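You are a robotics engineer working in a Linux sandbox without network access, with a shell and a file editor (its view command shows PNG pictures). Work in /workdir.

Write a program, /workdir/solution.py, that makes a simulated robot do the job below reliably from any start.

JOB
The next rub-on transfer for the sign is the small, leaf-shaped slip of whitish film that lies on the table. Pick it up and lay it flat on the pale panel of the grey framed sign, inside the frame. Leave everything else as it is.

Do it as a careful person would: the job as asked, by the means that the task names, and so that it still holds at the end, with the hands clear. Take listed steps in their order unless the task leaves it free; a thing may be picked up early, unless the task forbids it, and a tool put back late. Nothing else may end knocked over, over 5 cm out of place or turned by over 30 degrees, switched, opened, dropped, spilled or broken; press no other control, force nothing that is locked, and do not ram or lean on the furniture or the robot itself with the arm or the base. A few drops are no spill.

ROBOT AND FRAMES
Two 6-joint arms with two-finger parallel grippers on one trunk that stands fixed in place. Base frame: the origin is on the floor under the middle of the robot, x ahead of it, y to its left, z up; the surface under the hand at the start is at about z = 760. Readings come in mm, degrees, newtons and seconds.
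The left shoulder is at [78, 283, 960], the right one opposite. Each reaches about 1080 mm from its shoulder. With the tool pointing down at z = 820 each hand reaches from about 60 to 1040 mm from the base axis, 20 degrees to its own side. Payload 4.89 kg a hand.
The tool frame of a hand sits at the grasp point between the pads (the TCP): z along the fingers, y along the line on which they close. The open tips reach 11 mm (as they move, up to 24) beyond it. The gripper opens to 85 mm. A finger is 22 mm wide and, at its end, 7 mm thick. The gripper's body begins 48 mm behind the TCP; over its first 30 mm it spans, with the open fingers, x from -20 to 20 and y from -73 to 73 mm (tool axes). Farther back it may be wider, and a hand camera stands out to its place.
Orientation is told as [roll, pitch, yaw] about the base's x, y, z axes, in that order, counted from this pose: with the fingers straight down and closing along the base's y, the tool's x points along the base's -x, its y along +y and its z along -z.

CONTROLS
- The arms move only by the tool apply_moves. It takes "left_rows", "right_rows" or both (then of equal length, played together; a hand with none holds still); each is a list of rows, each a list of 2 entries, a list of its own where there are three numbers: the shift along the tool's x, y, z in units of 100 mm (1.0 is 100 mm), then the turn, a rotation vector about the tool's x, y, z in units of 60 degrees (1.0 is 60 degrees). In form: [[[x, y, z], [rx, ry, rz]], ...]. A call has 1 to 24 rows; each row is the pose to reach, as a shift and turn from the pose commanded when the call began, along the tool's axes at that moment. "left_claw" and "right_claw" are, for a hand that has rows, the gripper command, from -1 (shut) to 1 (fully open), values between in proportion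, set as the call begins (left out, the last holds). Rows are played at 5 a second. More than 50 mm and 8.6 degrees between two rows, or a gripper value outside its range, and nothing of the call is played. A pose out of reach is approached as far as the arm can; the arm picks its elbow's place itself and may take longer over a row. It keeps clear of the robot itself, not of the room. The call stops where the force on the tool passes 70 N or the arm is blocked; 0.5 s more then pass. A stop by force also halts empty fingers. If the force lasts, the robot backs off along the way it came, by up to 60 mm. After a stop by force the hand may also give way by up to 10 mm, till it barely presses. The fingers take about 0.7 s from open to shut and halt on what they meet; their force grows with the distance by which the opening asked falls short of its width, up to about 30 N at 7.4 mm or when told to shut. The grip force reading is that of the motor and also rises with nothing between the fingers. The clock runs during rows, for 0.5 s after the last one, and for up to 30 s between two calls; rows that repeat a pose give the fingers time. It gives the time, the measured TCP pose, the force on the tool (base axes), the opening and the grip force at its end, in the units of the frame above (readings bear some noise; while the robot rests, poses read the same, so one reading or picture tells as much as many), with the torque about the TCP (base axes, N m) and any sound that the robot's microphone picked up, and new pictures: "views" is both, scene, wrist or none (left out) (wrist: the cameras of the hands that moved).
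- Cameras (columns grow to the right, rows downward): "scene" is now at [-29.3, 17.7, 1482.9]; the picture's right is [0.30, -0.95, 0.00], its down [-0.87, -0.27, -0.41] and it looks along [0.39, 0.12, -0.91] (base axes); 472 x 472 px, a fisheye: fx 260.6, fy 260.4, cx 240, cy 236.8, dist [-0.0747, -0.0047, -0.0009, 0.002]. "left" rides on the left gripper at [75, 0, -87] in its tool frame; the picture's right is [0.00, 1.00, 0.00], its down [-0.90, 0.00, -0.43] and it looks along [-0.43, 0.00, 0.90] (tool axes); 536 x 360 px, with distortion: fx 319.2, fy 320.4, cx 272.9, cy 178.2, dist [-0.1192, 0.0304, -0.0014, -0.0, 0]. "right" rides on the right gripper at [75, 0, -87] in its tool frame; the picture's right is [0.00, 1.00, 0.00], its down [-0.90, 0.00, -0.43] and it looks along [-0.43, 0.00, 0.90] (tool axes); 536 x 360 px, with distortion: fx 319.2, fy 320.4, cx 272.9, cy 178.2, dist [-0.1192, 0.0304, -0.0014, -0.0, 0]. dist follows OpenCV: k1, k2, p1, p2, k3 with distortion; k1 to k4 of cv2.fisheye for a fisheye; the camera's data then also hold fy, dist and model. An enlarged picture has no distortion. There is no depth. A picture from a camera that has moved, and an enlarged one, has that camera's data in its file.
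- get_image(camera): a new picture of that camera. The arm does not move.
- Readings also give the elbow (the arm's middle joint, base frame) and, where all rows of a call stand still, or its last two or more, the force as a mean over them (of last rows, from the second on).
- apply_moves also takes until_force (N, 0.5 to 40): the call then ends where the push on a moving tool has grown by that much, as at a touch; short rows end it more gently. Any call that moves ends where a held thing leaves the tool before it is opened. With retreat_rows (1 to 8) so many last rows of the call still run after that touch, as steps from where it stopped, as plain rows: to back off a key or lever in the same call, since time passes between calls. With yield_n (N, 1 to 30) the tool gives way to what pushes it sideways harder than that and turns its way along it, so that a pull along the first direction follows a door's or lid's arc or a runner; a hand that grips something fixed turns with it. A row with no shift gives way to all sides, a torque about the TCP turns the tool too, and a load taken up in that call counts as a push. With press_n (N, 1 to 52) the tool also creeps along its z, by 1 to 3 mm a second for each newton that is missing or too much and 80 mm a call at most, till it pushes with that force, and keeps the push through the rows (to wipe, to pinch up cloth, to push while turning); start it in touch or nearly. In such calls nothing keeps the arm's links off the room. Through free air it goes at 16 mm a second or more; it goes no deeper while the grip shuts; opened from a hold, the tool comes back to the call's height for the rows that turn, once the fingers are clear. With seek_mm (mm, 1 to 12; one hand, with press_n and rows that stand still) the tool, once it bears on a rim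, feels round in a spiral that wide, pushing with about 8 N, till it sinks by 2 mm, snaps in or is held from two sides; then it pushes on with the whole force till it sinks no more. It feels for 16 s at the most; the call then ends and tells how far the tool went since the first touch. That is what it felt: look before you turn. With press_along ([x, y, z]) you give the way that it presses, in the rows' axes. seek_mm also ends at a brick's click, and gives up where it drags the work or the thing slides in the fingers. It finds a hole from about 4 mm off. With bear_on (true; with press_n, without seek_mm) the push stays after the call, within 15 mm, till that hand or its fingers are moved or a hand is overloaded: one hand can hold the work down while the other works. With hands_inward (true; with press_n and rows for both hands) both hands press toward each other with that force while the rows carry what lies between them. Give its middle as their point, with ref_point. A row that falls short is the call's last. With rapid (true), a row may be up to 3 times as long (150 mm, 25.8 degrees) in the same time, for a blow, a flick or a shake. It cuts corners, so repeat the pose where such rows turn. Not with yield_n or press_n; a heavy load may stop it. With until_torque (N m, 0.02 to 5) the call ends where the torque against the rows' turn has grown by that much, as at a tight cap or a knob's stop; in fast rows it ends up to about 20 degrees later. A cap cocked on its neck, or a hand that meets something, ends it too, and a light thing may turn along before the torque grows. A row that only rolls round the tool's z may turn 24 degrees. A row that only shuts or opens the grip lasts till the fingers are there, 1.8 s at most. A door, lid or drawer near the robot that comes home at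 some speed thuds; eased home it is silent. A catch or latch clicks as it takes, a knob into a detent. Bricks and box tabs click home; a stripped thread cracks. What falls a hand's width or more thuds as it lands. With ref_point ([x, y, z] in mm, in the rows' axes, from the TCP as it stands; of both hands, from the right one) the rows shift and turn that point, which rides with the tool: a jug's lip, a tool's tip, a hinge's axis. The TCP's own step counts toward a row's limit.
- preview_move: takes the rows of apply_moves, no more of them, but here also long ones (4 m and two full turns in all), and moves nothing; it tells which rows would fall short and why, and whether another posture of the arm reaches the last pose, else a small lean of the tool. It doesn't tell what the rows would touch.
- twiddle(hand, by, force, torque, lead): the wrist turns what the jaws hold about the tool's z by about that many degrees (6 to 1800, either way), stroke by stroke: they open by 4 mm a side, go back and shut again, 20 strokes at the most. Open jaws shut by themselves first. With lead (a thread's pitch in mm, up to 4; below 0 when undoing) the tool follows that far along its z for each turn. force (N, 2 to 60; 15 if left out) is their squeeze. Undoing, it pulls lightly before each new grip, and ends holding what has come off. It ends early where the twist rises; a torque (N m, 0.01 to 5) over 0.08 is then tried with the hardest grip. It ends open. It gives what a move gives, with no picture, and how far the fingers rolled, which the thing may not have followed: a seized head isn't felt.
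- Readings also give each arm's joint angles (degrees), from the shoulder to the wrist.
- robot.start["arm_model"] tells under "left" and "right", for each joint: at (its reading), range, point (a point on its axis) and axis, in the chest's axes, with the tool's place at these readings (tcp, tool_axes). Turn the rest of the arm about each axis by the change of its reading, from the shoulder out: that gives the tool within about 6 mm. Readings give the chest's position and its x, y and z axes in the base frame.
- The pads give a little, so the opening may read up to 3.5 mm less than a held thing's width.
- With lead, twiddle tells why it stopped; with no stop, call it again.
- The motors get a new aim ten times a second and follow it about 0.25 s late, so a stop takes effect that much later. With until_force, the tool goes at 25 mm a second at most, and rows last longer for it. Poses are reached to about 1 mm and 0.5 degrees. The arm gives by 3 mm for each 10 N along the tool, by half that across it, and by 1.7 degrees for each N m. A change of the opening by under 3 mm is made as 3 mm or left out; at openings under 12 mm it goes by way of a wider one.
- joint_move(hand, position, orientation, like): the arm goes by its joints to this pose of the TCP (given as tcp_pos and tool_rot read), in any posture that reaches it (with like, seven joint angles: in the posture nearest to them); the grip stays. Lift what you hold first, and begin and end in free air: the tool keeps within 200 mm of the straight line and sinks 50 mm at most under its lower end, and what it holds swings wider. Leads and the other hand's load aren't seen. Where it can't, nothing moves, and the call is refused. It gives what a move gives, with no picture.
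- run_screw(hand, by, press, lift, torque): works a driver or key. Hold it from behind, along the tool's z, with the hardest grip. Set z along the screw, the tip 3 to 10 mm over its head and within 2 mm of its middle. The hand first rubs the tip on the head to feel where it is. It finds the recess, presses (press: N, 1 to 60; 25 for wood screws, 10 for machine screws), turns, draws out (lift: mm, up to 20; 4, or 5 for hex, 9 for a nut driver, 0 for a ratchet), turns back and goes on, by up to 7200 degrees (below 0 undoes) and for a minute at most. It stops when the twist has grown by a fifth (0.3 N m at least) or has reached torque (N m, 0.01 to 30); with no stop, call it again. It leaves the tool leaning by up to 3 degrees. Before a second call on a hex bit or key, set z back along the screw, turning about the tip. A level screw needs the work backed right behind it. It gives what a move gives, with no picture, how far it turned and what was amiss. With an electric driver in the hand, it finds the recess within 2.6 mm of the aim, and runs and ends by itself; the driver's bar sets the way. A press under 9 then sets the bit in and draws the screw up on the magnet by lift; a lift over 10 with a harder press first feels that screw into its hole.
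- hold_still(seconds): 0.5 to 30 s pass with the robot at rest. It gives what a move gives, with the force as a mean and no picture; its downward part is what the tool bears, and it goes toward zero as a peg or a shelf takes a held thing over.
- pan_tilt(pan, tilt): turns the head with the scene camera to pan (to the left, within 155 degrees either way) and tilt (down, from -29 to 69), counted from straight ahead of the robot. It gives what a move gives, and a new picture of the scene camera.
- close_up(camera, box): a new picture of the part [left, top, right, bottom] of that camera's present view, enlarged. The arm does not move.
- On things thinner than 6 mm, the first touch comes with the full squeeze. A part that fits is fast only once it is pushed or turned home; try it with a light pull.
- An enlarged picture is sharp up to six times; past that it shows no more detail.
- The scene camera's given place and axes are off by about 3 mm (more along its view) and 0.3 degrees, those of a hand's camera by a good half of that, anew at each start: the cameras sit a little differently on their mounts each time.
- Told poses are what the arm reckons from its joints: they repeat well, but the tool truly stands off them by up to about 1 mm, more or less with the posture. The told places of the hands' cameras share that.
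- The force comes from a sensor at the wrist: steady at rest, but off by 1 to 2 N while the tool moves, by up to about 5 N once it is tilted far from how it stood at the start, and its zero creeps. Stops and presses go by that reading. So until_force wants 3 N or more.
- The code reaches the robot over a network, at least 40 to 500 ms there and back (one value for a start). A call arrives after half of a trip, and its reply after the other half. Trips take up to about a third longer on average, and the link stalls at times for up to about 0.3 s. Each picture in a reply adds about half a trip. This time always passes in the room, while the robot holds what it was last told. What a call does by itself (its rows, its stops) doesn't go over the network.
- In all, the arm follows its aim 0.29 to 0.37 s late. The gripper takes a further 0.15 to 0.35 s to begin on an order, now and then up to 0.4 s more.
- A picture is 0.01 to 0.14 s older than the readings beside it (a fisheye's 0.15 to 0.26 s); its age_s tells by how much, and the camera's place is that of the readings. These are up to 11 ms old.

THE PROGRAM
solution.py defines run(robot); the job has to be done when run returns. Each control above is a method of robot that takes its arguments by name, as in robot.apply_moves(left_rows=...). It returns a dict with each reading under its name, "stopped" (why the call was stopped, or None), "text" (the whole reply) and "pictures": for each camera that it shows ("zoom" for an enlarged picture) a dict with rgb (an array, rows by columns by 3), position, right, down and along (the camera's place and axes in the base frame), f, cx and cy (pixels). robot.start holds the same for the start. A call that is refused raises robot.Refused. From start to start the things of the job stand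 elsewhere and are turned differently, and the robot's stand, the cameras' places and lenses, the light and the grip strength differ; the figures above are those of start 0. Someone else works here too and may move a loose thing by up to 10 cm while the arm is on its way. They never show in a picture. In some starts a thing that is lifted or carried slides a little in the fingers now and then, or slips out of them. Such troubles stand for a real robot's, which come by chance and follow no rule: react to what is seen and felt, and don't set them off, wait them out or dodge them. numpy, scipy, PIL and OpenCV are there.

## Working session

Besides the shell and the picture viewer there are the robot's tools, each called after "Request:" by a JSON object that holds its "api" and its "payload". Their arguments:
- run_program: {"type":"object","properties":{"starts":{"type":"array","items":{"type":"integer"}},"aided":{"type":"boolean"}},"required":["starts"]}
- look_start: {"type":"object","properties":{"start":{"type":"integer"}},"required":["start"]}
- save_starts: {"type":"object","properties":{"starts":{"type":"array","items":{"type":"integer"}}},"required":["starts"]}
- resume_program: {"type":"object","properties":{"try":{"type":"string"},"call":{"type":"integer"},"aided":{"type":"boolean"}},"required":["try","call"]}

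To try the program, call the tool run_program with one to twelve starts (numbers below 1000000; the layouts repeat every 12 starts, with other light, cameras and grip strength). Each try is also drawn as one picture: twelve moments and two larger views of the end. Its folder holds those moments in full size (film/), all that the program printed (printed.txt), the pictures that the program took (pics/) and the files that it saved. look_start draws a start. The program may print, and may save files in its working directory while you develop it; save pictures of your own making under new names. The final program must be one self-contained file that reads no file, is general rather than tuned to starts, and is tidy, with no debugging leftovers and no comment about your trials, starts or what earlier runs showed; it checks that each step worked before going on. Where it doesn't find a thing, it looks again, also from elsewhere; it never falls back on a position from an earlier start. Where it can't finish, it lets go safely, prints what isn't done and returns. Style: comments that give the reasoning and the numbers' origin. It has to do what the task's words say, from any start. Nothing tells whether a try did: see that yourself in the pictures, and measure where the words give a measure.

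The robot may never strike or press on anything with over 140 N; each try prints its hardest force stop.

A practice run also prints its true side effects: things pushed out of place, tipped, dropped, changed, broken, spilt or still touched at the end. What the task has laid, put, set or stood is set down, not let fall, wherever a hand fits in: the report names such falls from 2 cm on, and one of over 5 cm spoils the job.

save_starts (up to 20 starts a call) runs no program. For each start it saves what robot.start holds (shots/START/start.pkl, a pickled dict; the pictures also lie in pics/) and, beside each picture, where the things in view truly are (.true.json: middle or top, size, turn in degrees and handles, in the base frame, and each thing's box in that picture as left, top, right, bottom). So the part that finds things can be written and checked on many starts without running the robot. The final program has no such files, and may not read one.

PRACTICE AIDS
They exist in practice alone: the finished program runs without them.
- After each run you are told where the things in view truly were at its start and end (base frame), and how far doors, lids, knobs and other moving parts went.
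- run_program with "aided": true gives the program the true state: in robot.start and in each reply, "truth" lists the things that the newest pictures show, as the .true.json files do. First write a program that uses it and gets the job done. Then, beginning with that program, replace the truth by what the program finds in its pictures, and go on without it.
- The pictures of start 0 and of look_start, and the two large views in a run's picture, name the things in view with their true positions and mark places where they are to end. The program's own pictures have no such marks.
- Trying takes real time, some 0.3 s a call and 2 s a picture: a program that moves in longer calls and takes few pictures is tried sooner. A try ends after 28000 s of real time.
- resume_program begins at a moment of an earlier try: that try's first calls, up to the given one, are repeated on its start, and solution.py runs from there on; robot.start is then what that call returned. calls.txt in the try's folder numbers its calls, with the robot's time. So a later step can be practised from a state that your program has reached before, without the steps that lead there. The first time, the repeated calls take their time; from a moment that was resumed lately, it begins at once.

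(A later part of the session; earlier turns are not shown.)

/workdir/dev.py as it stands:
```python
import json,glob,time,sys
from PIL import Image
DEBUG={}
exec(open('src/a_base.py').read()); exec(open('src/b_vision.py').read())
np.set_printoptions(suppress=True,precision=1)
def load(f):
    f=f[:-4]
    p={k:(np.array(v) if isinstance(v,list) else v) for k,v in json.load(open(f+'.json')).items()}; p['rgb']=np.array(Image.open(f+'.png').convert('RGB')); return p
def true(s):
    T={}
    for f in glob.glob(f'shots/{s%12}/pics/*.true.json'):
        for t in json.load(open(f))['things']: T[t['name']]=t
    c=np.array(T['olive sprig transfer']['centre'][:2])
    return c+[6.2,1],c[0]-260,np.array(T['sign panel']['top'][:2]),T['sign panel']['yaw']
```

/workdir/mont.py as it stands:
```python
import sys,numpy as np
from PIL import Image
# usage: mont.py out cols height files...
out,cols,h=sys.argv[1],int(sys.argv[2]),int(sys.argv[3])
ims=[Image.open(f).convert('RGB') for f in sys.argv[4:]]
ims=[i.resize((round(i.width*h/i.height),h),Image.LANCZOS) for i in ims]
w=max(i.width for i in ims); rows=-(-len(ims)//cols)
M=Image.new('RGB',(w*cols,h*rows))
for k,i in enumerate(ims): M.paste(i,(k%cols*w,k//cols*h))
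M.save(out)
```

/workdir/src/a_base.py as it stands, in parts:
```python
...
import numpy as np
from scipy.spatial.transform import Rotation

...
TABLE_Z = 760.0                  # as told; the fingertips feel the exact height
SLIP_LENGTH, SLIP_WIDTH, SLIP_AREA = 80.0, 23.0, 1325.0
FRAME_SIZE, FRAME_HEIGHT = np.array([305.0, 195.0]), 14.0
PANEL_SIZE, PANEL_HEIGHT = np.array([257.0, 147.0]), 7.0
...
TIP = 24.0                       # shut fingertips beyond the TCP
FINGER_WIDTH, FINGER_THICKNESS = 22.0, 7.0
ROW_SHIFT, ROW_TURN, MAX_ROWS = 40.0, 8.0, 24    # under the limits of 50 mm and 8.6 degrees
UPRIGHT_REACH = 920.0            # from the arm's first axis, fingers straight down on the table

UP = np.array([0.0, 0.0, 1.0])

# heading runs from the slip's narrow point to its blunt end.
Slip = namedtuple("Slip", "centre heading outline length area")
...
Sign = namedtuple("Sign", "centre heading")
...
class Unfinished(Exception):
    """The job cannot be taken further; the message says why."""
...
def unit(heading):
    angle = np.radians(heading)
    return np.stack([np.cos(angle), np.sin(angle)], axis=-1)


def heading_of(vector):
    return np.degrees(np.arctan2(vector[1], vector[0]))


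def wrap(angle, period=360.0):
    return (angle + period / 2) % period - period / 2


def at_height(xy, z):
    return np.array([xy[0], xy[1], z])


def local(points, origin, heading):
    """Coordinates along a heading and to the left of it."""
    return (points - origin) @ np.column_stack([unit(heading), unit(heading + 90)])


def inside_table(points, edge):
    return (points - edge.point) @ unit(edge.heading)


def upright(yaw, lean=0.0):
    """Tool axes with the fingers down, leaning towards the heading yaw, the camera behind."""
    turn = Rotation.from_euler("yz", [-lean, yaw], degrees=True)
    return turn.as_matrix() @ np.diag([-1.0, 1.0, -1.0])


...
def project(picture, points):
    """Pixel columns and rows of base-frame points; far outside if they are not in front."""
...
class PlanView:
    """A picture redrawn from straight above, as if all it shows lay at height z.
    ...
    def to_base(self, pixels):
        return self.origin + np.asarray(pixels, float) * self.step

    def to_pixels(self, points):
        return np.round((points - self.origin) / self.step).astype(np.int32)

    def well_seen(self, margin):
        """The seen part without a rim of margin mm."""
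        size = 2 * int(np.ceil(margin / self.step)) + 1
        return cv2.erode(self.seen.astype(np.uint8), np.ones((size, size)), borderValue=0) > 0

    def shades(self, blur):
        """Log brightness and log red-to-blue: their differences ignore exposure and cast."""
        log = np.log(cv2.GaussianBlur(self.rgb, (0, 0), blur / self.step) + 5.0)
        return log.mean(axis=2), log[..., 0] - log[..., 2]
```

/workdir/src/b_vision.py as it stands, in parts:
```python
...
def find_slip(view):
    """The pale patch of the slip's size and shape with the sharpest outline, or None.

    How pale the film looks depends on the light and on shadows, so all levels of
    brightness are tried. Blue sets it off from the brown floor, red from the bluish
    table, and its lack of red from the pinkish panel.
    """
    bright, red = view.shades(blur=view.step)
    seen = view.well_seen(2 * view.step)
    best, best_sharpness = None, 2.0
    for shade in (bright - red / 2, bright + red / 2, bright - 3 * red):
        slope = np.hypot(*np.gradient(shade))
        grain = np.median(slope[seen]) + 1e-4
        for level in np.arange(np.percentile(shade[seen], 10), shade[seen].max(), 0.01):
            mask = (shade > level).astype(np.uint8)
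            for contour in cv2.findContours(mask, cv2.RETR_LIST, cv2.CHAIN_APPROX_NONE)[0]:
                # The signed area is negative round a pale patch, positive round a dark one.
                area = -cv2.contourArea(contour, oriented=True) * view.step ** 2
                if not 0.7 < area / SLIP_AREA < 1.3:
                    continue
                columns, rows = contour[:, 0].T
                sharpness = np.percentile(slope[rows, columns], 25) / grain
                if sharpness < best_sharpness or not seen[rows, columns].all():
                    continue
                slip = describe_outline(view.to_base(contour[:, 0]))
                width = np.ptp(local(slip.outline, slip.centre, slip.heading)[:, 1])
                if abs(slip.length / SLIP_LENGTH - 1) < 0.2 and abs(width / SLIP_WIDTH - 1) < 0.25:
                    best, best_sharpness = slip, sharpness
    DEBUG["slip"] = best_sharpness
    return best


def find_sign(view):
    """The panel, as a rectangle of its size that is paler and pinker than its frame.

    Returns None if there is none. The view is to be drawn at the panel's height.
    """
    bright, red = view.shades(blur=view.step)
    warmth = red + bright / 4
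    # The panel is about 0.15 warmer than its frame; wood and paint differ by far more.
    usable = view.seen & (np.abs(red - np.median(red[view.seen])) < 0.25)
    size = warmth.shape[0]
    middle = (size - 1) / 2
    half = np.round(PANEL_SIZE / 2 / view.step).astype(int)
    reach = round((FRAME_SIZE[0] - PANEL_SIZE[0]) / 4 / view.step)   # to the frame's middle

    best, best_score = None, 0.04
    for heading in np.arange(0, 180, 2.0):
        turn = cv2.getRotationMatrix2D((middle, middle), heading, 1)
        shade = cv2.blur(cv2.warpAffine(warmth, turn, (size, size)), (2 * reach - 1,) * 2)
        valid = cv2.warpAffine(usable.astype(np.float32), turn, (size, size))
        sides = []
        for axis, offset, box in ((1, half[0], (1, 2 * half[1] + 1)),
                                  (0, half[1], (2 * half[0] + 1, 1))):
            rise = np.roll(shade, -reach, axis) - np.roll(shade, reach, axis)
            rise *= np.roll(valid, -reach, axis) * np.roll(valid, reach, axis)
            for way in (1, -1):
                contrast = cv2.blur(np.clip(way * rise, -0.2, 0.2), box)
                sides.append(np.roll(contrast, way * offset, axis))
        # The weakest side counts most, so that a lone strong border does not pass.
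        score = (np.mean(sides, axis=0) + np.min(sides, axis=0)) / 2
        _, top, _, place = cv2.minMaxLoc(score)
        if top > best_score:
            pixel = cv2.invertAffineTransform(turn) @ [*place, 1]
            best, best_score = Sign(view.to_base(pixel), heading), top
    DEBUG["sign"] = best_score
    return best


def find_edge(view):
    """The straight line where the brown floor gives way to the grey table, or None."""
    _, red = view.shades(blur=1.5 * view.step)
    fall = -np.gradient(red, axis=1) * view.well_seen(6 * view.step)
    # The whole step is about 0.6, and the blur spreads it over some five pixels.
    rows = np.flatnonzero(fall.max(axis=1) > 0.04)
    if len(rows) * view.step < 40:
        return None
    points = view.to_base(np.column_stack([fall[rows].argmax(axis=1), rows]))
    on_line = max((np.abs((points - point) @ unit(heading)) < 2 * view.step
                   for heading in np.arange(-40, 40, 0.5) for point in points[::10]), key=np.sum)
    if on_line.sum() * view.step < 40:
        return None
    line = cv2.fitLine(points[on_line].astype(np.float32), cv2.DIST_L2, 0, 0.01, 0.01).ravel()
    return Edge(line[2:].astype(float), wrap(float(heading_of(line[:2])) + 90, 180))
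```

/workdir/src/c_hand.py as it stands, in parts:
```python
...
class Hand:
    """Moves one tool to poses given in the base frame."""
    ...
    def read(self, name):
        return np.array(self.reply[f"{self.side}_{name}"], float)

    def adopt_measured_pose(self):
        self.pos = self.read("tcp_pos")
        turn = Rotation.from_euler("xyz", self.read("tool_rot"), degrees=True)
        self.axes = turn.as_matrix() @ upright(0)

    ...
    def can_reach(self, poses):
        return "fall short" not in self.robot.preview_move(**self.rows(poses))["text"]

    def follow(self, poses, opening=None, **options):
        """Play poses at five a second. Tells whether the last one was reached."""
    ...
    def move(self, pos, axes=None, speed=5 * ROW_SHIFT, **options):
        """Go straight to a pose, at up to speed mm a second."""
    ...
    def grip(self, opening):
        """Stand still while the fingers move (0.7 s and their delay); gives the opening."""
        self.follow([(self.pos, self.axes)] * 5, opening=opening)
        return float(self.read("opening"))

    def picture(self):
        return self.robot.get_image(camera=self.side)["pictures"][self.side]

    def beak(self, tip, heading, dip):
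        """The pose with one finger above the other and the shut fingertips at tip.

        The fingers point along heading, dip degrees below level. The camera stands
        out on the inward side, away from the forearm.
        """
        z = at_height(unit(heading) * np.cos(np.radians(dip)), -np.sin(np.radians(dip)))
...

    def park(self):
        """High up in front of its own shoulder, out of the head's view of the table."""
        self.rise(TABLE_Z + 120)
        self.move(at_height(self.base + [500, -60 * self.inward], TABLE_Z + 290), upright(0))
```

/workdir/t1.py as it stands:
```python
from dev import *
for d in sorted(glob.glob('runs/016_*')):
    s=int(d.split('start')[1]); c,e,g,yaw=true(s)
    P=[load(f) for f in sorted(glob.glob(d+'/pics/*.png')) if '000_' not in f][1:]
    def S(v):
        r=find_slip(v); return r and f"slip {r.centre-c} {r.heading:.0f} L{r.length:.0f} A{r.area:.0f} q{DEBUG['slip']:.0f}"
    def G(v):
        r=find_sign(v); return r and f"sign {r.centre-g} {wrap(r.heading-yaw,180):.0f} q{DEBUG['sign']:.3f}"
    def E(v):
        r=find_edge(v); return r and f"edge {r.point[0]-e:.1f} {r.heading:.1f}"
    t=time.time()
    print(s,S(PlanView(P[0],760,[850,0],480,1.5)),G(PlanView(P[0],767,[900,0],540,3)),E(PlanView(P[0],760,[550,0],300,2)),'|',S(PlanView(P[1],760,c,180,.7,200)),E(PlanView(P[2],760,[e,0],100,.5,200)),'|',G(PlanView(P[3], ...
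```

```bash
cd /workdir; python3 - <<'E'
s=open('src/b_vision.py').read()
s=s.replace('''    best, best_sharpness = None, 2.0
''','''    grey = np.abs(red - np.percentile(red[seen], 25)) < 0.3       # wood is 0.5 and more redder
    best, best_sharpness = None, 2.0
''')
s=s.replace('''    seen = view.well_seen(2 * view.step)
''','''    seen = view.well_seen(2 * view.step)
    if not seen.any():
        return None
''')
s=s.replace('''                if abs(slip.length / SLIP_LENGTH - 1) < 0.2 and abs(width / SLIP_WIDTH - 1) < 0.25:
''','''                column, row = view.to_pixels(slip.centre)
                if (abs(slip.length / SLIP_LENGTH - 1) < 0.2 and abs(width / SLIP_WIDTH - 1) < 0.25
                        and grey[row, column]):
''')
a=s.index('def find_sign'); b=s.index('def find_edge')
s=s[:a]+'''def find_sign(view):
    """The panel, as a plain rectangle of its size that is pinker than its frame, or None.

    The view is to be drawn at the panel's height.
    """
    bright, red = view.shades(blur=view.step)
    warmth = red + bright / 8
    # The panel is about 0.15 warmer than its frame; wood and paint differ by far more.
    grey = view.seen & (np.abs(red - np.median(red)) < 0.3)
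    plain = grey & (np.hypot(*np.gradient(bright)) < 0.01 * view.step)
    layers = np.dstack([warmth, grey, plain]).astype(np.float32)
    size = len(layers)
    half = np.round(PANEL_SIZE / 2 / view.step).astype(int)
    reach = round(6 / view.step)                 # colours are compared 6 mm to either side

    best, best_score = None, 0.03
    for heading in np.arange(0, 180, 2.0):
        turn = cv2.getRotationMatrix2D((size / 2, size / 2), heading, 1)
        shade, valid, even = cv2.split(cv2.warpAffine(layers, turn, (size, size)))
        shade = cv2.blur(shade, (2 * reach + 1,) * 2)
        sides = []
        for axis, offset, box in ((1, half[0], (1, 2 * half[1] + 1)),
                                  (0, half[1], (2 * half[0] + 1, 1))):
            rise = np.roll(shade, -reach, axis) - np.roll(shade, reach, axis)
            rise *= np.roll(valid, -reach, axis) * np.roll(valid, reach, axis)
            for way in (1, -1):
                contrast = cv2.blur(np.clip(way * rise, -0.2, 0.2), box)
                sides.append(np.roll(contrast, way * offset, axis))
        # The weakest side counts most, so that a lone strong border does not pass.
        score = (np.mean(sides, axis=0) + np.min(sides, axis=0)) / 2
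        score *= cv2.blur(even, tuple(2 * half - 2 * reach + 1))
        _, top, _, place = cv2.minMaxLoc(score)
        if top > best_score:
            pixel = cv2.invertAffineTransform(turn) @ [*place, 1]
            best, best_score = Sign(view.to_base(pixel), heading), top
    DEBUG["sign"] = best_score
    return best


'''+s[b:]+'''def shows_pale_patch(view, outline):
    """Whether what is seen of this outline is paler than its surroundings."""
    bright, _ = view.shades(blur=view.step)
    inside = cv2.fillPoly(np.zeros(bright.shape, np.uint8), [view.to_pixels(outline)], 1) > 0
    if not (inside & view.seen).any():
        return False
    # Even in poor light the film is 0.25 brighter than the table.
    return np.median(bright[inside & view.seen]) - np.median(bright[~inside & view.seen]) > 0.08


def find_clutter(view, slip, edge):
    """Points on the outlines of other things. The table is plain and its shadows are soft."""
    bright, red = view.shades(blur=view.step)
    slope = np.hypot(*np.gradient(bright)) + np.hypot(*np.gradient(red))
    points = view.to_base(np.argwhere((slope > 0.06) & view.well_seen(3 * view.step))[:, ::-1])
    own = cKDTree(slip.outline).query(points)[0] < SLIP_WIDTH / 2
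    return points[~own & (inside_table(points, edge) > 50)]


'''
open('src/b_vision.py','w').write(s)
s=open('src/a_base.py').read()
s=s.replace("from scipy.spatial.transform","from scipy.spatial import cKDTree\nfrom scipy.spatial.transform").replace("UPRIGHT_REACH = 920.0","UPRIGHT_REACH = 910.0")
s=s.replace('''
UP = np.array([0.0, 0.0, 1.0])
''','''
# Sliding. The film is too limp to be pushed lengthwise, and a fingertip on top of it
# does not take it along, so the flat back of a finger pushes its long side.
PRESS = 3.0                      # N; the least that the force reading tells from its drift
STEP = 3.0                       # path length of one row, making 15 mm a second
TURN_RADIUS = 55.0               # the slip keeps its seat on a 22 mm face in such a bend
RUN_UP = 8.0                     # fingers land this far from the film: 3 mm camera error and play
REST_INSIDE = 15.0               # the slip's centre of weight stays this far inside the edge
ARRIVAL = 15.0                   # its course meets the edge at this flat angle

# Pinching and laying. The film keeps a sharp kink, so the fingers lie as flat as they can.
EDGE_GAP = 5.0                   # between the fingertips and the table's edge
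LEAST_BITE = 12.0                # of film between the pads
PINCH_DIPS = (18.0, 24.0, 30.0)  # beside the table the wrist may hang below its top
CARRY_DIP = 38.0                 # above it, knuckles and wrist then clear it by 20 mm and more
HANG = 0.76                      # at that dip the free end hangs this share of its length lower
RELEASE_HEIGHT = 15.0            # the opened lower finger then stays 3 mm over the panel
''')
open('src/a_base.py','w').write(s)
s=open('src/c_hand.py').read()
s=s.replace('''    def picture(self):
        return self.robot.get_image(camera=self.side)["pictures"][self.side]
''','''    def picture(self):
        return self.robot.get_image(camera=self.side)["pictures"][self.side]

    def view_ahead(self, z, centre, half, step):
        """A PlanView of what the hand's camera sees beyond the shut fingertips."""
        picture = self.picture()
        _, row = project(picture, self.read("tcp_pos") + self.axes @ [FINGER_WIDTH / 2 + 4, 0, TIP])
        return PlanView(picture, z, centre, half, step, last_row=row)
''')
s=s.replace('''    def park(self):''','''    def hover(self, xy, z, yaw, lean=0.0, **options):
        """Go to a fingers-down pose, turning the way round that the last joint allows."""
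        ahead = heading_of(xy - self.base)
        now, then = wrap(heading_of(self.axes[:, 1]) - 90 - ahead), wrap(yaw - ahead)
        if abs(then - now) > 150:
            self.move(self.pos, upright(ahead + (now + then) / 2))
        return self.move(at_height(xy, z), upright(yaw, lean), **options)

    def within(self, xy, reach):
        """The point nearest to xy within reach of the arm's first axis."""
        return self.base + (xy - self.base) * min(1.0, reach / np.linalg.norm(xy - self.base))

    def park(self):''')
s=s.replace("self.move(at_height(self.base + [500, -60 * self.inward], TABLE_Z + 290), upright(0))","self.hover(self.base + [500, -60 * self.inward], TABLE_Z + 290, 0)")
open('src/c_hand.py','w').write(s)
E
cat > src/d_plan.py <<'E'
# ---------------------------------------------------------------- planning the slide
# A track is an array with one row (x, y, course) for each STEP of the slip's centre.

def broadside(slip, way):
    """For a push to the slip's left (way 1) or right (-1): the course, square to the
    piece of rim that the finger meets, and how far that rim is behind the centre."""
    along, across = local(slip.outline, slip.centre, slip.heading).T
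    met = (np.abs(along) < FINGER_WIDTH / 2) & (way * across < 0)
    slope, offset = np.polyfit(along[met], across[met], 1)
    return slip.heading + 90 * way + np.degrees(np.arctan(slope)), abs(offset)


def arc(centre, course, bend, length):
    """A track that bends left (1), right (-1) or not at all (0)."""
    courses = course + bend * np.degrees(np.arange(0, length, STEP) / TURN_RADIUS)
    steps = STEP * unit(courses)
    return np.column_stack([centre + np.cumsum(steps, axis=0) - steps[0], courses])


def run_in(centre, course, edge, way, steepest):
    """A track that makes for the edge and flattens out along it, or None if it cannot.

    The slip travels broadside, so as the track flattens its point swings out over
    the edge while its weight and the fingers stay on the table.
    """
    track = [[*centre, course]]
    sharpest = np.degrees(STEP / TURN_RADIUS)
    while (to_go := inside_table(centre, edge) - REST_INSIDE) > 0:
        # The angle at which an easy circle leads into the arrival.
        cosine = np.cos(np.radians(ARRIVAL)) - to_go / (1.3 * TURN_RADIUS)
        slant = min(steepest, np.degrees(np.arccos(max(cosine, 0))))
        course += np.clip(wrap(edge.heading + way * (90 + slant) - course), -sharpest, sharpest)
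        centre = centre + STEP * unit(course)
        track.append([*centre, course])
    miss = wrap(edge.heading + way * (90 + ARRIVAL) - course)
    return np.array(track) if len(track) > 1 and abs(miss) < 12 else None


def plan_stroke(slip, edge, clutter, hand):
    """The next push, as (track, rim distance): straight on to the edge, or, where the
    slip is badly turned or hemmed in, a shunt to a place from where that works."""
    obstacles = cKDTree(clutter)

    def cost(track):
        centres, ahead, aside = track[:, :2], unit(track[:, 2]), unit(track[:, 2] + 90)
        fingers = centres - (SLIP_WIDTH / 2 + FINGER_THICKNESS + RUN_UP) * ahead
        if (np.linalg.norm(fingers - hand.base, axis=1).max() > UPRIGHT_REACH
                or inside_table(np.vstack([centres, fingers]), edge).min() < REST_INSIDE / 3):
            return np.inf
        body = [fingers] + [centres + share * SLIP_LENGTH * aside for share in (-0.45, 0, 0.45)]
        crowding = np.maximum(35 - obstacles.query(np.vstack(body))[0], 0)
        return STEP * len(track) + 0.05 * np.sum(crowding ** 2)

    def best_run_in(centre, course):
        tracks = (run_in(centre, course, edge, hand.inward, steepest) for steepest in (80, 55, 30))
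        # The wrist has most room for the pinch midway between the shoulders, at y = 0.
        return min(((cost(track) + 0.5 * abs(track[-1, 1]), track) for track in tracks
                    if track is not None), key=lambda plan: plan[0], default=(np.inf, None))

    course, rim = broadside(slip, hand.inward)
    plans = [(*best_run_in(slip.centre, course), rim)]
    for way, bend, length in product((1, -1), (1, 0, -1), (30, 60, 100, 140)):
        shunt_course, shunt_rim = broadside(slip, way)
        shunt = arc(slip.centre, shunt_course, bend, length)
        rest, _ = best_run_in(shunt[-1, :2], course + shunt[-1, 2] - shunt_course)
        # Setting the fingers down once more takes as long as 200 mm of sliding.
        plans.append((cost(shunt) + 200 + rest, shunt, shunt_rim))
    total, track, rim = min(plans, key=lambda plan: plan[0])
    if total == np.inf:
        raise Unfinished("there is no way to slide the transfer to the table's edge")
    return track, rim


def pinch_point(slip, edge):
    """Where on the slip's axis the fingertips meet, and how much film lies behind them."""
    skew = np.radians(slip.heading - edge.heading)
    clearance = EDGE_GAP + FINGER_WIDTH / 2 * abs(np.sin(skew))
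    back = (inside_table(slip.centre, edge) + clearance) / np.cos(skew)
    along = local(slip.outline, slip.centre, slip.heading)[:, 0]
    return slip.centre - back * unit(slip.heading), -along.min() - back


def ready_to_pinch(slip, edge, hand):
    """The point stands far enough over the edge, and towards this hand's shoulder."""
    return (0 < hand.inward * wrap(slip.heading - edge.heading) < 40
            and pinch_point(slip, edge)[1] >= LEAST_BITE)


def margin_in(slip, sign, size):
    """How far each point of the slip's outline lies inside a rectangle of the sign."""
    return (size / 2 - np.abs(local(slip.outline, sign.centre, sign.heading))).min(axis=1)


E
cat > src/e_job.py <<'E'
# ---------------------------------------------------------------- the job

class Job:
    def __init__(self, robot):
        self.robot = robot
        self.worker, self.watcher = Hand(robot, "right"), Hand(robot, "left")
        self.table_z = TABLE_Z
        self.slip = self.sign = self.edge = self.clutter = None

    @property
    def panel_z(self):
        return self.table_z + PANEL_HEIGHT

    # ---- looking

    def enlarged(self, camera, picture, centre, half):
        """A close-up of a square of the table, given a picture from where the camera is."""
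        corners = [at_height(centre + half * np.array(signs), self.table_z)
                   for signs in product((-1, 1), repeat=2)]
        columns, rows = project(picture, corners)
        height, width = picture["rgb"].shape[:2]
        box = np.clip([columns.min(), rows.min(), columns.max(), rows.max()], 0, [width, height] * 2)
        if min(box[2:] - box[:2]) < 20:
            return picture
        return self.robot.close_up(camera=camera, box=box.astype(int).tolist())["pictures"]["zoom"]

    def survey(self):
        """Find slip, sign and table edge roughly (to 25 mm) with the head camera."""
        self.worker.park()
        self.watcher.park()
        self.slip = self.sign = self.edge = None
        self.clutter = np.empty((0, 2))
        # First all that the arms can reach, then its parts, larger and with the head turned.
        for x, y, half in ((850, 0, 450), (800, 0, 280), (850, -300, 300), (850, 300, 300)):
            centre = np.array([x, y], float)
            wide = self.robot.pan_tilt(pan=float(heading_of(centre)), tilt=44)["pictures"]["scene"]
            picture = self.enlarged("scene", wide, centre, half)
            table = PlanView(picture, self.table_z, centre, 480, 1.5)
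            self.slip = self.slip or find_slip(table)
            self.sign = self.sign or find_sign(PlanView(picture, self.panel_z, centre, 560, 3))
            self.edge = self.edge or find_edge(PlanView(wide, self.table_z, [500, y], 300, 3))
            if self.slip and self.sign and self.edge:
                self.clutter = find_clutter(table, self.slip, self.edge)
                break
        else:
            missing = "transfer" if not self.slip else "sign" if not self.sign else "table's edge"
            raise Unfinished(f"the {missing} was not found")
        debug("survey", self.slip, self.sign, self.edge, len(self.clutter))
        if self.sign.centre[1] * self.worker.inward > 0:
            self.worker, self.watcher = self.watcher, self.worker

    def look_down(self, centre, height):
        """The working hand's view of the table round centre, from a TCP this high over it.

        The hand is turned so that the picture's long side runs along x and the fingers
        hide only what lies to the inward side. They stand a little to that side.
        """
        hand = self.worker
        place = hand.within(centre + [0, 20 * hand.inward], UPRIGHT_REACH - height / 4)
        hand.rise(self.table_z + 70)
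        hand.hover(place, self.table_z + height, 90 * hand.inward, opening=0)
        return hand.view_ahead(self.table_z, centre, half=height, step=height / 240)

    def measure_edge(self):
        """From above the table, where its front face cannot be taken for its top."""
        foot = self.slip.centre - inside_table(self.slip.centre, self.edge) * unit(self.edge.heading)
        for aside in (0, 120, -120):
            edge = find_edge(self.look_down(foot + [70, 100 * self.worker.inward + aside], 150))
            if edge:
                self.edge = edge
                debug("edge", edge)
                return
        raise Unfinished("the table's edge was not found from close by")

    def measure_slip(self):
        """Look at the slip from close by. If it is gone, search from higher up and aside."""
        last = self.slip.centre
        for aside in (0, 80, -80, 160, -160, None):
            view = self.look_down(self.slip.centre + [20, 0], 120)
            slip = find_slip(view)
            if slip:
                break
            if aside is None:
                raise Unfinished("the transfer was not found from close by")
            self.slip = find_slip(self.look_down(last + [30, aside], 240)) or self.slip
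        self.slip = slip
        if inside_table(slip.centre, self.edge) < 60:
            # With both in one picture, the camera's error drops out of the overhang.
            edge = find_edge(view)
            if edge and abs(inside_table(edge.point, self.edge)) < 8:
                self.edge = edge
        far = np.linalg.norm(self.clutter - slip.centre, axis=1) > 60
        self.clutter = np.vstack([self.clutter[far], find_clutter(view, slip, self.edge)])
        debug("slip", slip, self.edge, DEBUG["slip"], "bite", pinch_point(slip, self.edge)[1])

    def watch_sign(self):
        """Measure the sign with the idle hand's camera, from beside the working arm's way."""
        hand = self.watcher
        for yaw in (70 * hand.inward, 50 * hand.inward, 85 * hand.inward):
            # From 300 mm off and 270 mm up, this lean has the sign in the picture's free part.
            place = hand.within(self.sign.centre - 300 * unit(yaw), UPRIGHT_REACH - 20)
            if np.linalg.norm(place - hand.pos[:2]) > 40:
                hand.hover(place, self.table_z + 270, heading_of(self.sign.centre - place), lean=36)
            sign = find_sign(PlanView(hand.picture(), self.panel_z, self.sign.centre, 330, 3))
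            debug("sign", sign, DEBUG["sign"])
            if sign:
                self.sign = sign
                return
        raise Unfinished("the sign was not found from close by")

    # ---- sliding

    def stroke(self, track, rim):
        """Set the shut fingers down behind the slip and push it along the track."""
        hand, slip = self.worker, self.slip
        start, course = track[0, :2], track[0, 2]
        # Either finger's back will do; take the one that leaves the last joint most room.
        ahead = heading_of(start - hand.base)
        mean_course = (track[:, 2].min() + track[:, 2].max()) / 2
        to_yaw = ahead + wrap(mean_course + 90 - ahead, 180) - mean_course
        behind = rim + FINGER_THICKNESS - 1              # film and pad give by 1 mm
        landing = start - (behind + RUN_UP) * unit(course)

        hand.hover(landing, self.table_z + TIP + 30, course + to_yaw)
        hand.move(at_height(landing, self.table_z + TIP - 10), speed=12, until_force=PRESS)
        height = hand.pos[2]
        debug("touch", hand.pos, hand.reply["stopped"])
        if hand.reply["stopped"] and abs(height - TIP - self.table_z) < 5:
            self.table_z = height - TIP
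            run_up = [[*(start - gap * unit(course)), course] for gap in np.linspace(RUN_UP, 2, 4)]
            track = np.vstack([run_up[:1] * 2, run_up, track])
            outline = local(slip.outline, start, course)
            now = track[len(run_up) + 2]
            for part in np.array_split(track, -(-len(track) // MAX_ROWS)):
                expected = now[:2] + local(outline, 0, -now[2])
                if not shows_pale_patch(hand.view_ahead(self.table_z, now[:2], 50, 0.5), expected):
                    print("The transfer is not in front of the finger; looking again.")
                    break
                now = part[-1]
                if not hand.follow([(at_height([x, y] - behind * unit(c), height), upright(c + to_yaw))
                                    for x, y, c in part], press_n=PRESS):
                    break
            course = now[2]
        # Back off a little while rising, so that the finger does not lift the film's rim.
        hand.move(at_height(hand.pos[:2] - 6 * unit(course), height + 8), speed=20)
        hand.rise(height + 40)
        hand.adopt_measured_pose()

    def slide_to_edge(self):
        """Push and look in turn until the slip's point stands over the edge."""
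        for _ in range(10):
            self.measure_slip()
            if ready_to_pinch(self.slip, self.edge, self.worker):
                return
            track, rim = plan_stroke(self.slip, self.edge, self.clutter, self.worker)
            # A long push stops 45 mm of track early; the rest is measured afresh.
            if len(track) * STEP > 150:
                track = track[:-round(45 / STEP)]
            # One stroke turns by 150 degrees at most, which the last joint always allows.
            turned = np.maximum.accumulate(track[:, 2]) - np.minimum.accumulate(track[:, 2])
            debug("stroke", track[0], track[-1], len(track), rim)
            self.stroke(track[turned < 150], rim)
        raise Unfinished("the transfer could not be slid to the table's edge")

    # ---- picking up and laying down

    def holding(self):
        """Film between the pads keeps them about 1.3 mm apart; empty, they read 0."""
        return 0.4 < self.worker.read("opening") < 3

    def pick_up(self):
        """Pinch the overhanging point and lift. Gives the length of film beyond the fingertips."""
        hand, heading = self.worker, self.slip.heading
        point, bite = pinch_point(self.slip, self.edge)
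        free = self.slip.length - bite

        def pose(forward, up, dip):
            return hand.beak(at_height(point + forward * unit(heading), self.table_z + up),
                             heading, dip)

        # 2 mm up, the film runs straight from the table's edge into the sloping pads.
        dip = next((dip for dip in PINCH_DIPS if hand.can_reach(
            [pose(-40, 70, dip), pose(-35, 2, dip), pose(0, 2, dip)])), CARRY_DIP)
        arrived = (hand.move(*pose(-40, 70, dip), opening=30) and hand.move(*pose(-35, 2, dip))
                   and hand.move(*pose(0, 2, dip), speed=20, until_force=2 * PRESS))
        if arrived:
            hand.grip(0)
        debug("pinch", dip, arrived, hand.read("opening"), hand.read("ft_force"), free)
        if not self.holding():
            hand.grip(30)
            hand.move(*pose(-35, 2, dip), speed=40)
            return free
        # Peel it up on a circle round its far end: were it to slip out now, it would
        # sink back to where it lay and not off the table.
        hand.follow([pose(0.85 * (free - np.sqrt(free ** 2 - up ** 2)), up, dip)
                     for up in np.linspace(4, 0.65 * free, 10)])
        if self.holding():
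            hand.move(*pose(70, HANG * free + 12, CARRY_DIP), speed=50)
        return free

    def lay_down(self, free):
        """Carry the slip over the panel, lay it out on its middle and let go."""
        hand = self.worker

        def pose(up, back=0.0):
            # The far end lands first and clings to the panel. The fingertips sink on a
            # circle round it and draw back a quarter more, so the film is never pushed.
            heading = heading_of(self.sign.centre - hand.base)
            far_end = SLIP_LENGTH / 2 + (up - RELEASE_HEIGHT) / 4
            forward = far_end - np.sqrt(free ** 2 - min(up, 0.9 * free) ** 2) - back
            return hand.beak(at_height(self.sign.centre + forward * unit(heading), self.panel_z + up),
                             heading, CARRY_DIP)

        over = HANG * free + FRAME_HEIGHT - PANEL_HEIGHT + 10
        for _ in range(4):
            aimed_at = self.sign.centre
            arrived = hand.move(*pose(over), speed=110)
            if not self.holding():
                return
            if not arrived:
                raise Unfinished("the sign is out of reach")
            self.watch_sign()
            if np.linalg.norm(self.sign.centre - aimed_at) < 10:
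                break
        hand.follow([pose(up) for up in np.linspace(over, RELEASE_HEIGHT, MAX_ROWS)])
        debug("down", hand.read("opening"), hand.read("ft_force"))
        hand.grip(13)                    # the least that the fingers open without overshooting
        # Draw the lower finger out from under the point, rising to clear the frame.
        away = at_height(-unit(heading_of(hand.axes[:, 2])), 0.5)
        hand.move(hand.pos + 25 * away, speed=15)
        hand.move(hand.pos + 40 * away + [0, 0, 70])

    def check_result(self):
        self.watch_sign()
        for hand in (self.watcher, self.worker):
            picture = self.enlarged(hand.side, hand.picture(), self.sign.centre, 70)
            slip = find_slip(PlanView(picture, self.panel_z, self.sign.centre, 70, 0.5))
            debug("laid", slip, DEBUG["slip"], slip and margin_in(slip, self.sign, PANEL_SIZE).min())

    def do(self):
        self.survey()
        self.measure_edge()
        self.slide_to_edge()
        self.watch_sign()
        free = self.pick_up()
        if self.holding():
            self.lay_down(free)
        debug("end", self.worker.reply["stopped"], self.worker.pos)
        self.check_result()


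def run(robot):
    try:
        Job(robot).do()
    except Unfinished as reason:
        print(f"Not done: {reason}.")
E
cat > src/z_debug.py <<'E'


DEBUG = {}
np.set_printoptions(suppress=True, precision=1)
def debug(*a):
    def f(x):
        if isinstance(x, Slip): return f"Slip{x.centre} {x.heading:.0f} L{x.length:.0f} A{x.area:.0f}"
        if isinstance(x, (Sign, Edge)): return f"{type(x).__name__}{x[0]} {x[1]:.1f}"
        if isinstance(x, (float, np.floating)): return f"{x:.3g}"
        return str(x)[:50]
    with open("debug.txt", "a") as o: print(*map(f, a), file=o)
E
cat > build.sh <<'E'
cat src/*.py $1 > solution.py
E
bash build.sh; python3 t1.py
```

```text
1 slip [-6.   3.8] 16 L79 A1378 q15 sign [-1.2  5.3] -1 q0.034 edge -24.4 0.1 | slip [-2.1 -1.1] 16 L79 A1360 q34 edge -0.5 -0.1 | sign [ 0.3 -3. ] -1 q0.040 slip [-2.9  0.3] 16 L80 A1421 q34 1.0
3 slip [11.3 -4.9] 16 L82 A1415 q21 sign [22.2 -5.2] 1 q0.041 edge -11.7 0.1 | slip [-1.4  4.6] 16 L80 A1390 q28 edge 0.0 0.0 | sign [0. 0.] -1 q0.044 slip [-3.2  0.3] 16 L80 A1424 q27 1.0
4 slip [ 8.2 -0.8] 16 L80 A1410 q19 sign [17.  2.] -1 q0.037 edge -13.0 0.0 | slip [-2.9  1. ] 16 L80 A1380 q17 edge -1.2 0.2 | sign [-241.4 -221.6] 1 q0.034 slip [-4.5  1.6] 16 L79 A1366 q12 1.0
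6 slip [1.8 3.6] 16 L79 A1381 q10 sign [5.9 5.3] 0 q0.034 edge -17.7 -0.0 | slip [-1.4  0.5] 16 L80 A1383 q21 edge -0.0 -0.1 | sign [ 4.  -1.5] 0 q0.040 slip [-0.2  0.5] 16 L79 A1357 q26 1.0
7 slip [-4.   0.2] 16 L80 A1396 q19 sign [2. 1.] 0 q0.039 edge -22.0 0.0 | slip [-2.   0.8] 16 L79 A1334 q28 edge 0.1 -0.1 | sign [3. 0.] 0 q0.043 slip [-1.5  3.8] 16 L79 A1370 q13 1.1
8 slip [-1.8  0.1] 16 L78 A1367 q12 sign [3.5 0.9] 0 q0.037 edge -19.0 -0.2 | slip [-1.7  2.3] 16 L79 A1350 q36 edge -0.1 0.0 | sign [0. 0.] 0 q0.041 slip [-1.9 -1.5] 16 L80 A1398 q12 1.0
```

Request:
{"api": "run_program", "payload": {"starts": [8]}}

```text
start 8: the program crashed; ended at 7 s after 3 calls; force stops 0; side effects: none; picture: runs/017_start8/film.png
truly, at the start (base frame, mm): olive sprig transfer middle [750.0, -150.0, 760.0], its own corners [[750.0, -137.0, 760.0], [714.0, -166.0, 760.0], [783.0, -152.0, 760.0], [788.0, -133.0, 760.0]], 100% lying open; sign panel top [964.0, -223.0, 767.0], turned -100.0 degrees; burnisher middle [625.0, -353.0, 765.0], turned -90.0 degrees; bare wood plaque middle [860.0, 320.0, 766.0], turned -87.0 degrees; white backing board middle [883.0, 118.0, 761.0], turned -77.0 degrees; framed sign middle [964.0, -223.0, 767.0], turned -100.0 degrees; glue gun switch middle [835.0, -590.0, 792.0], slid to 0.0 (shut 0.0, open 8.0); glue gun trigger middle [870.0, -558.0, 775.0], slid to -0.0 (shut 0.0, open 12.0); hot glue gun middle [870.0, -555.0, 775.0], turned -90.0 degrees; silicone glue mat middle [875.0, -570.0, 761.0], turned -88.0 degrees; printout middle [951.0, 154.0, 763.0], its own corners [[891.0, 229.0, 763.0], [894.0, 77.0, 763.0], [1010.0, 79.0, 763.0], [1007.0, 231.0, 761.0]], 100% lying open; loaded glue stick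 middle [835.0, -623.0, 776.0], slid to 0.0 (shut 0.0, open 50.0)
truly, at the end (base frame, mm): olive sprig transfer middle [750.0, -150.0, 760.0], its own corners [[750.0, -137.0, 760.0], [714.0, -166.0, 760.0], [783.0, -152.0, 760.0], [788.0, -133.0, 760.0]], 100% lying open; sign panel top [964.0, -223.0, 767.0], turned -100.0 degrees; burnisher middle [625.0, -353.0, 765.0], turned -90.0 degrees; glue gun switch middle [835.0, -590.0, 792.0], slid to 0.0 (shut 0.0, open 8.0); old wood plaque middle [850.0, 515.0, 766.0], turned -94.0 degrees; loaded glue stick middle [835.0, -623.0, 776.0], slid to 0.0 (shut 0.0, open 50.0); hot glue gun middle [870.0, -555.0, 775.0], turned -90.0 degrees; glue gun trigger middle [870.0, -558.0, 775.0], slid to -0.0 (shut 0.0, open 12.0); silicone glue mat middle [875.0, -570.0, 761.0], turned -88.0 degrees; bare wood plaque middle [860.0, 320.0, 766.0], turned -87.0 degrees
truly, parts that move: glue gun switch slides from 0 (shut) to 8 (open) mm: 0 at the start, 0 to 0 on the way, 0 at the end; glue gun trigger slides from 0 (shut) to 12 (open) mm: -0 at the start, -0 to -0 on the way, -0 at the end; loaded glue stick slides from 0 (shut) to 50 (open) mm: 0 at the start, 0 to 0 on the way, 0 at the end
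Traceback (most recent call last):
  File "solution.py", line 720, in run
    Job(robot).do()
    ~~~~~~~~~~~~~^^
  File "solution.py", line 707, in do
    self.survey()
    ~~~~~~~~~~~^^
  File "solution.py", line 503, in survey
    picture = self.enlarged("scene", wide, centre, half)
  File "solution.py", line 485, in enlarged
    for signs in product((-1, 1), repeat=2)]
                 ^^^^^^^
NameError: name 'product' is not defined. Did you mean: 'project'?
```

```bash
cd /workdir; d=$(ls -d runs/*/ | tail -1); ls $d; cat $d/debug.txt
```

```text
calls.txt
film
film.png
pics
printed.txt
solution.py
cat: runs/017_start8//debug.txt: No such file or directory
```

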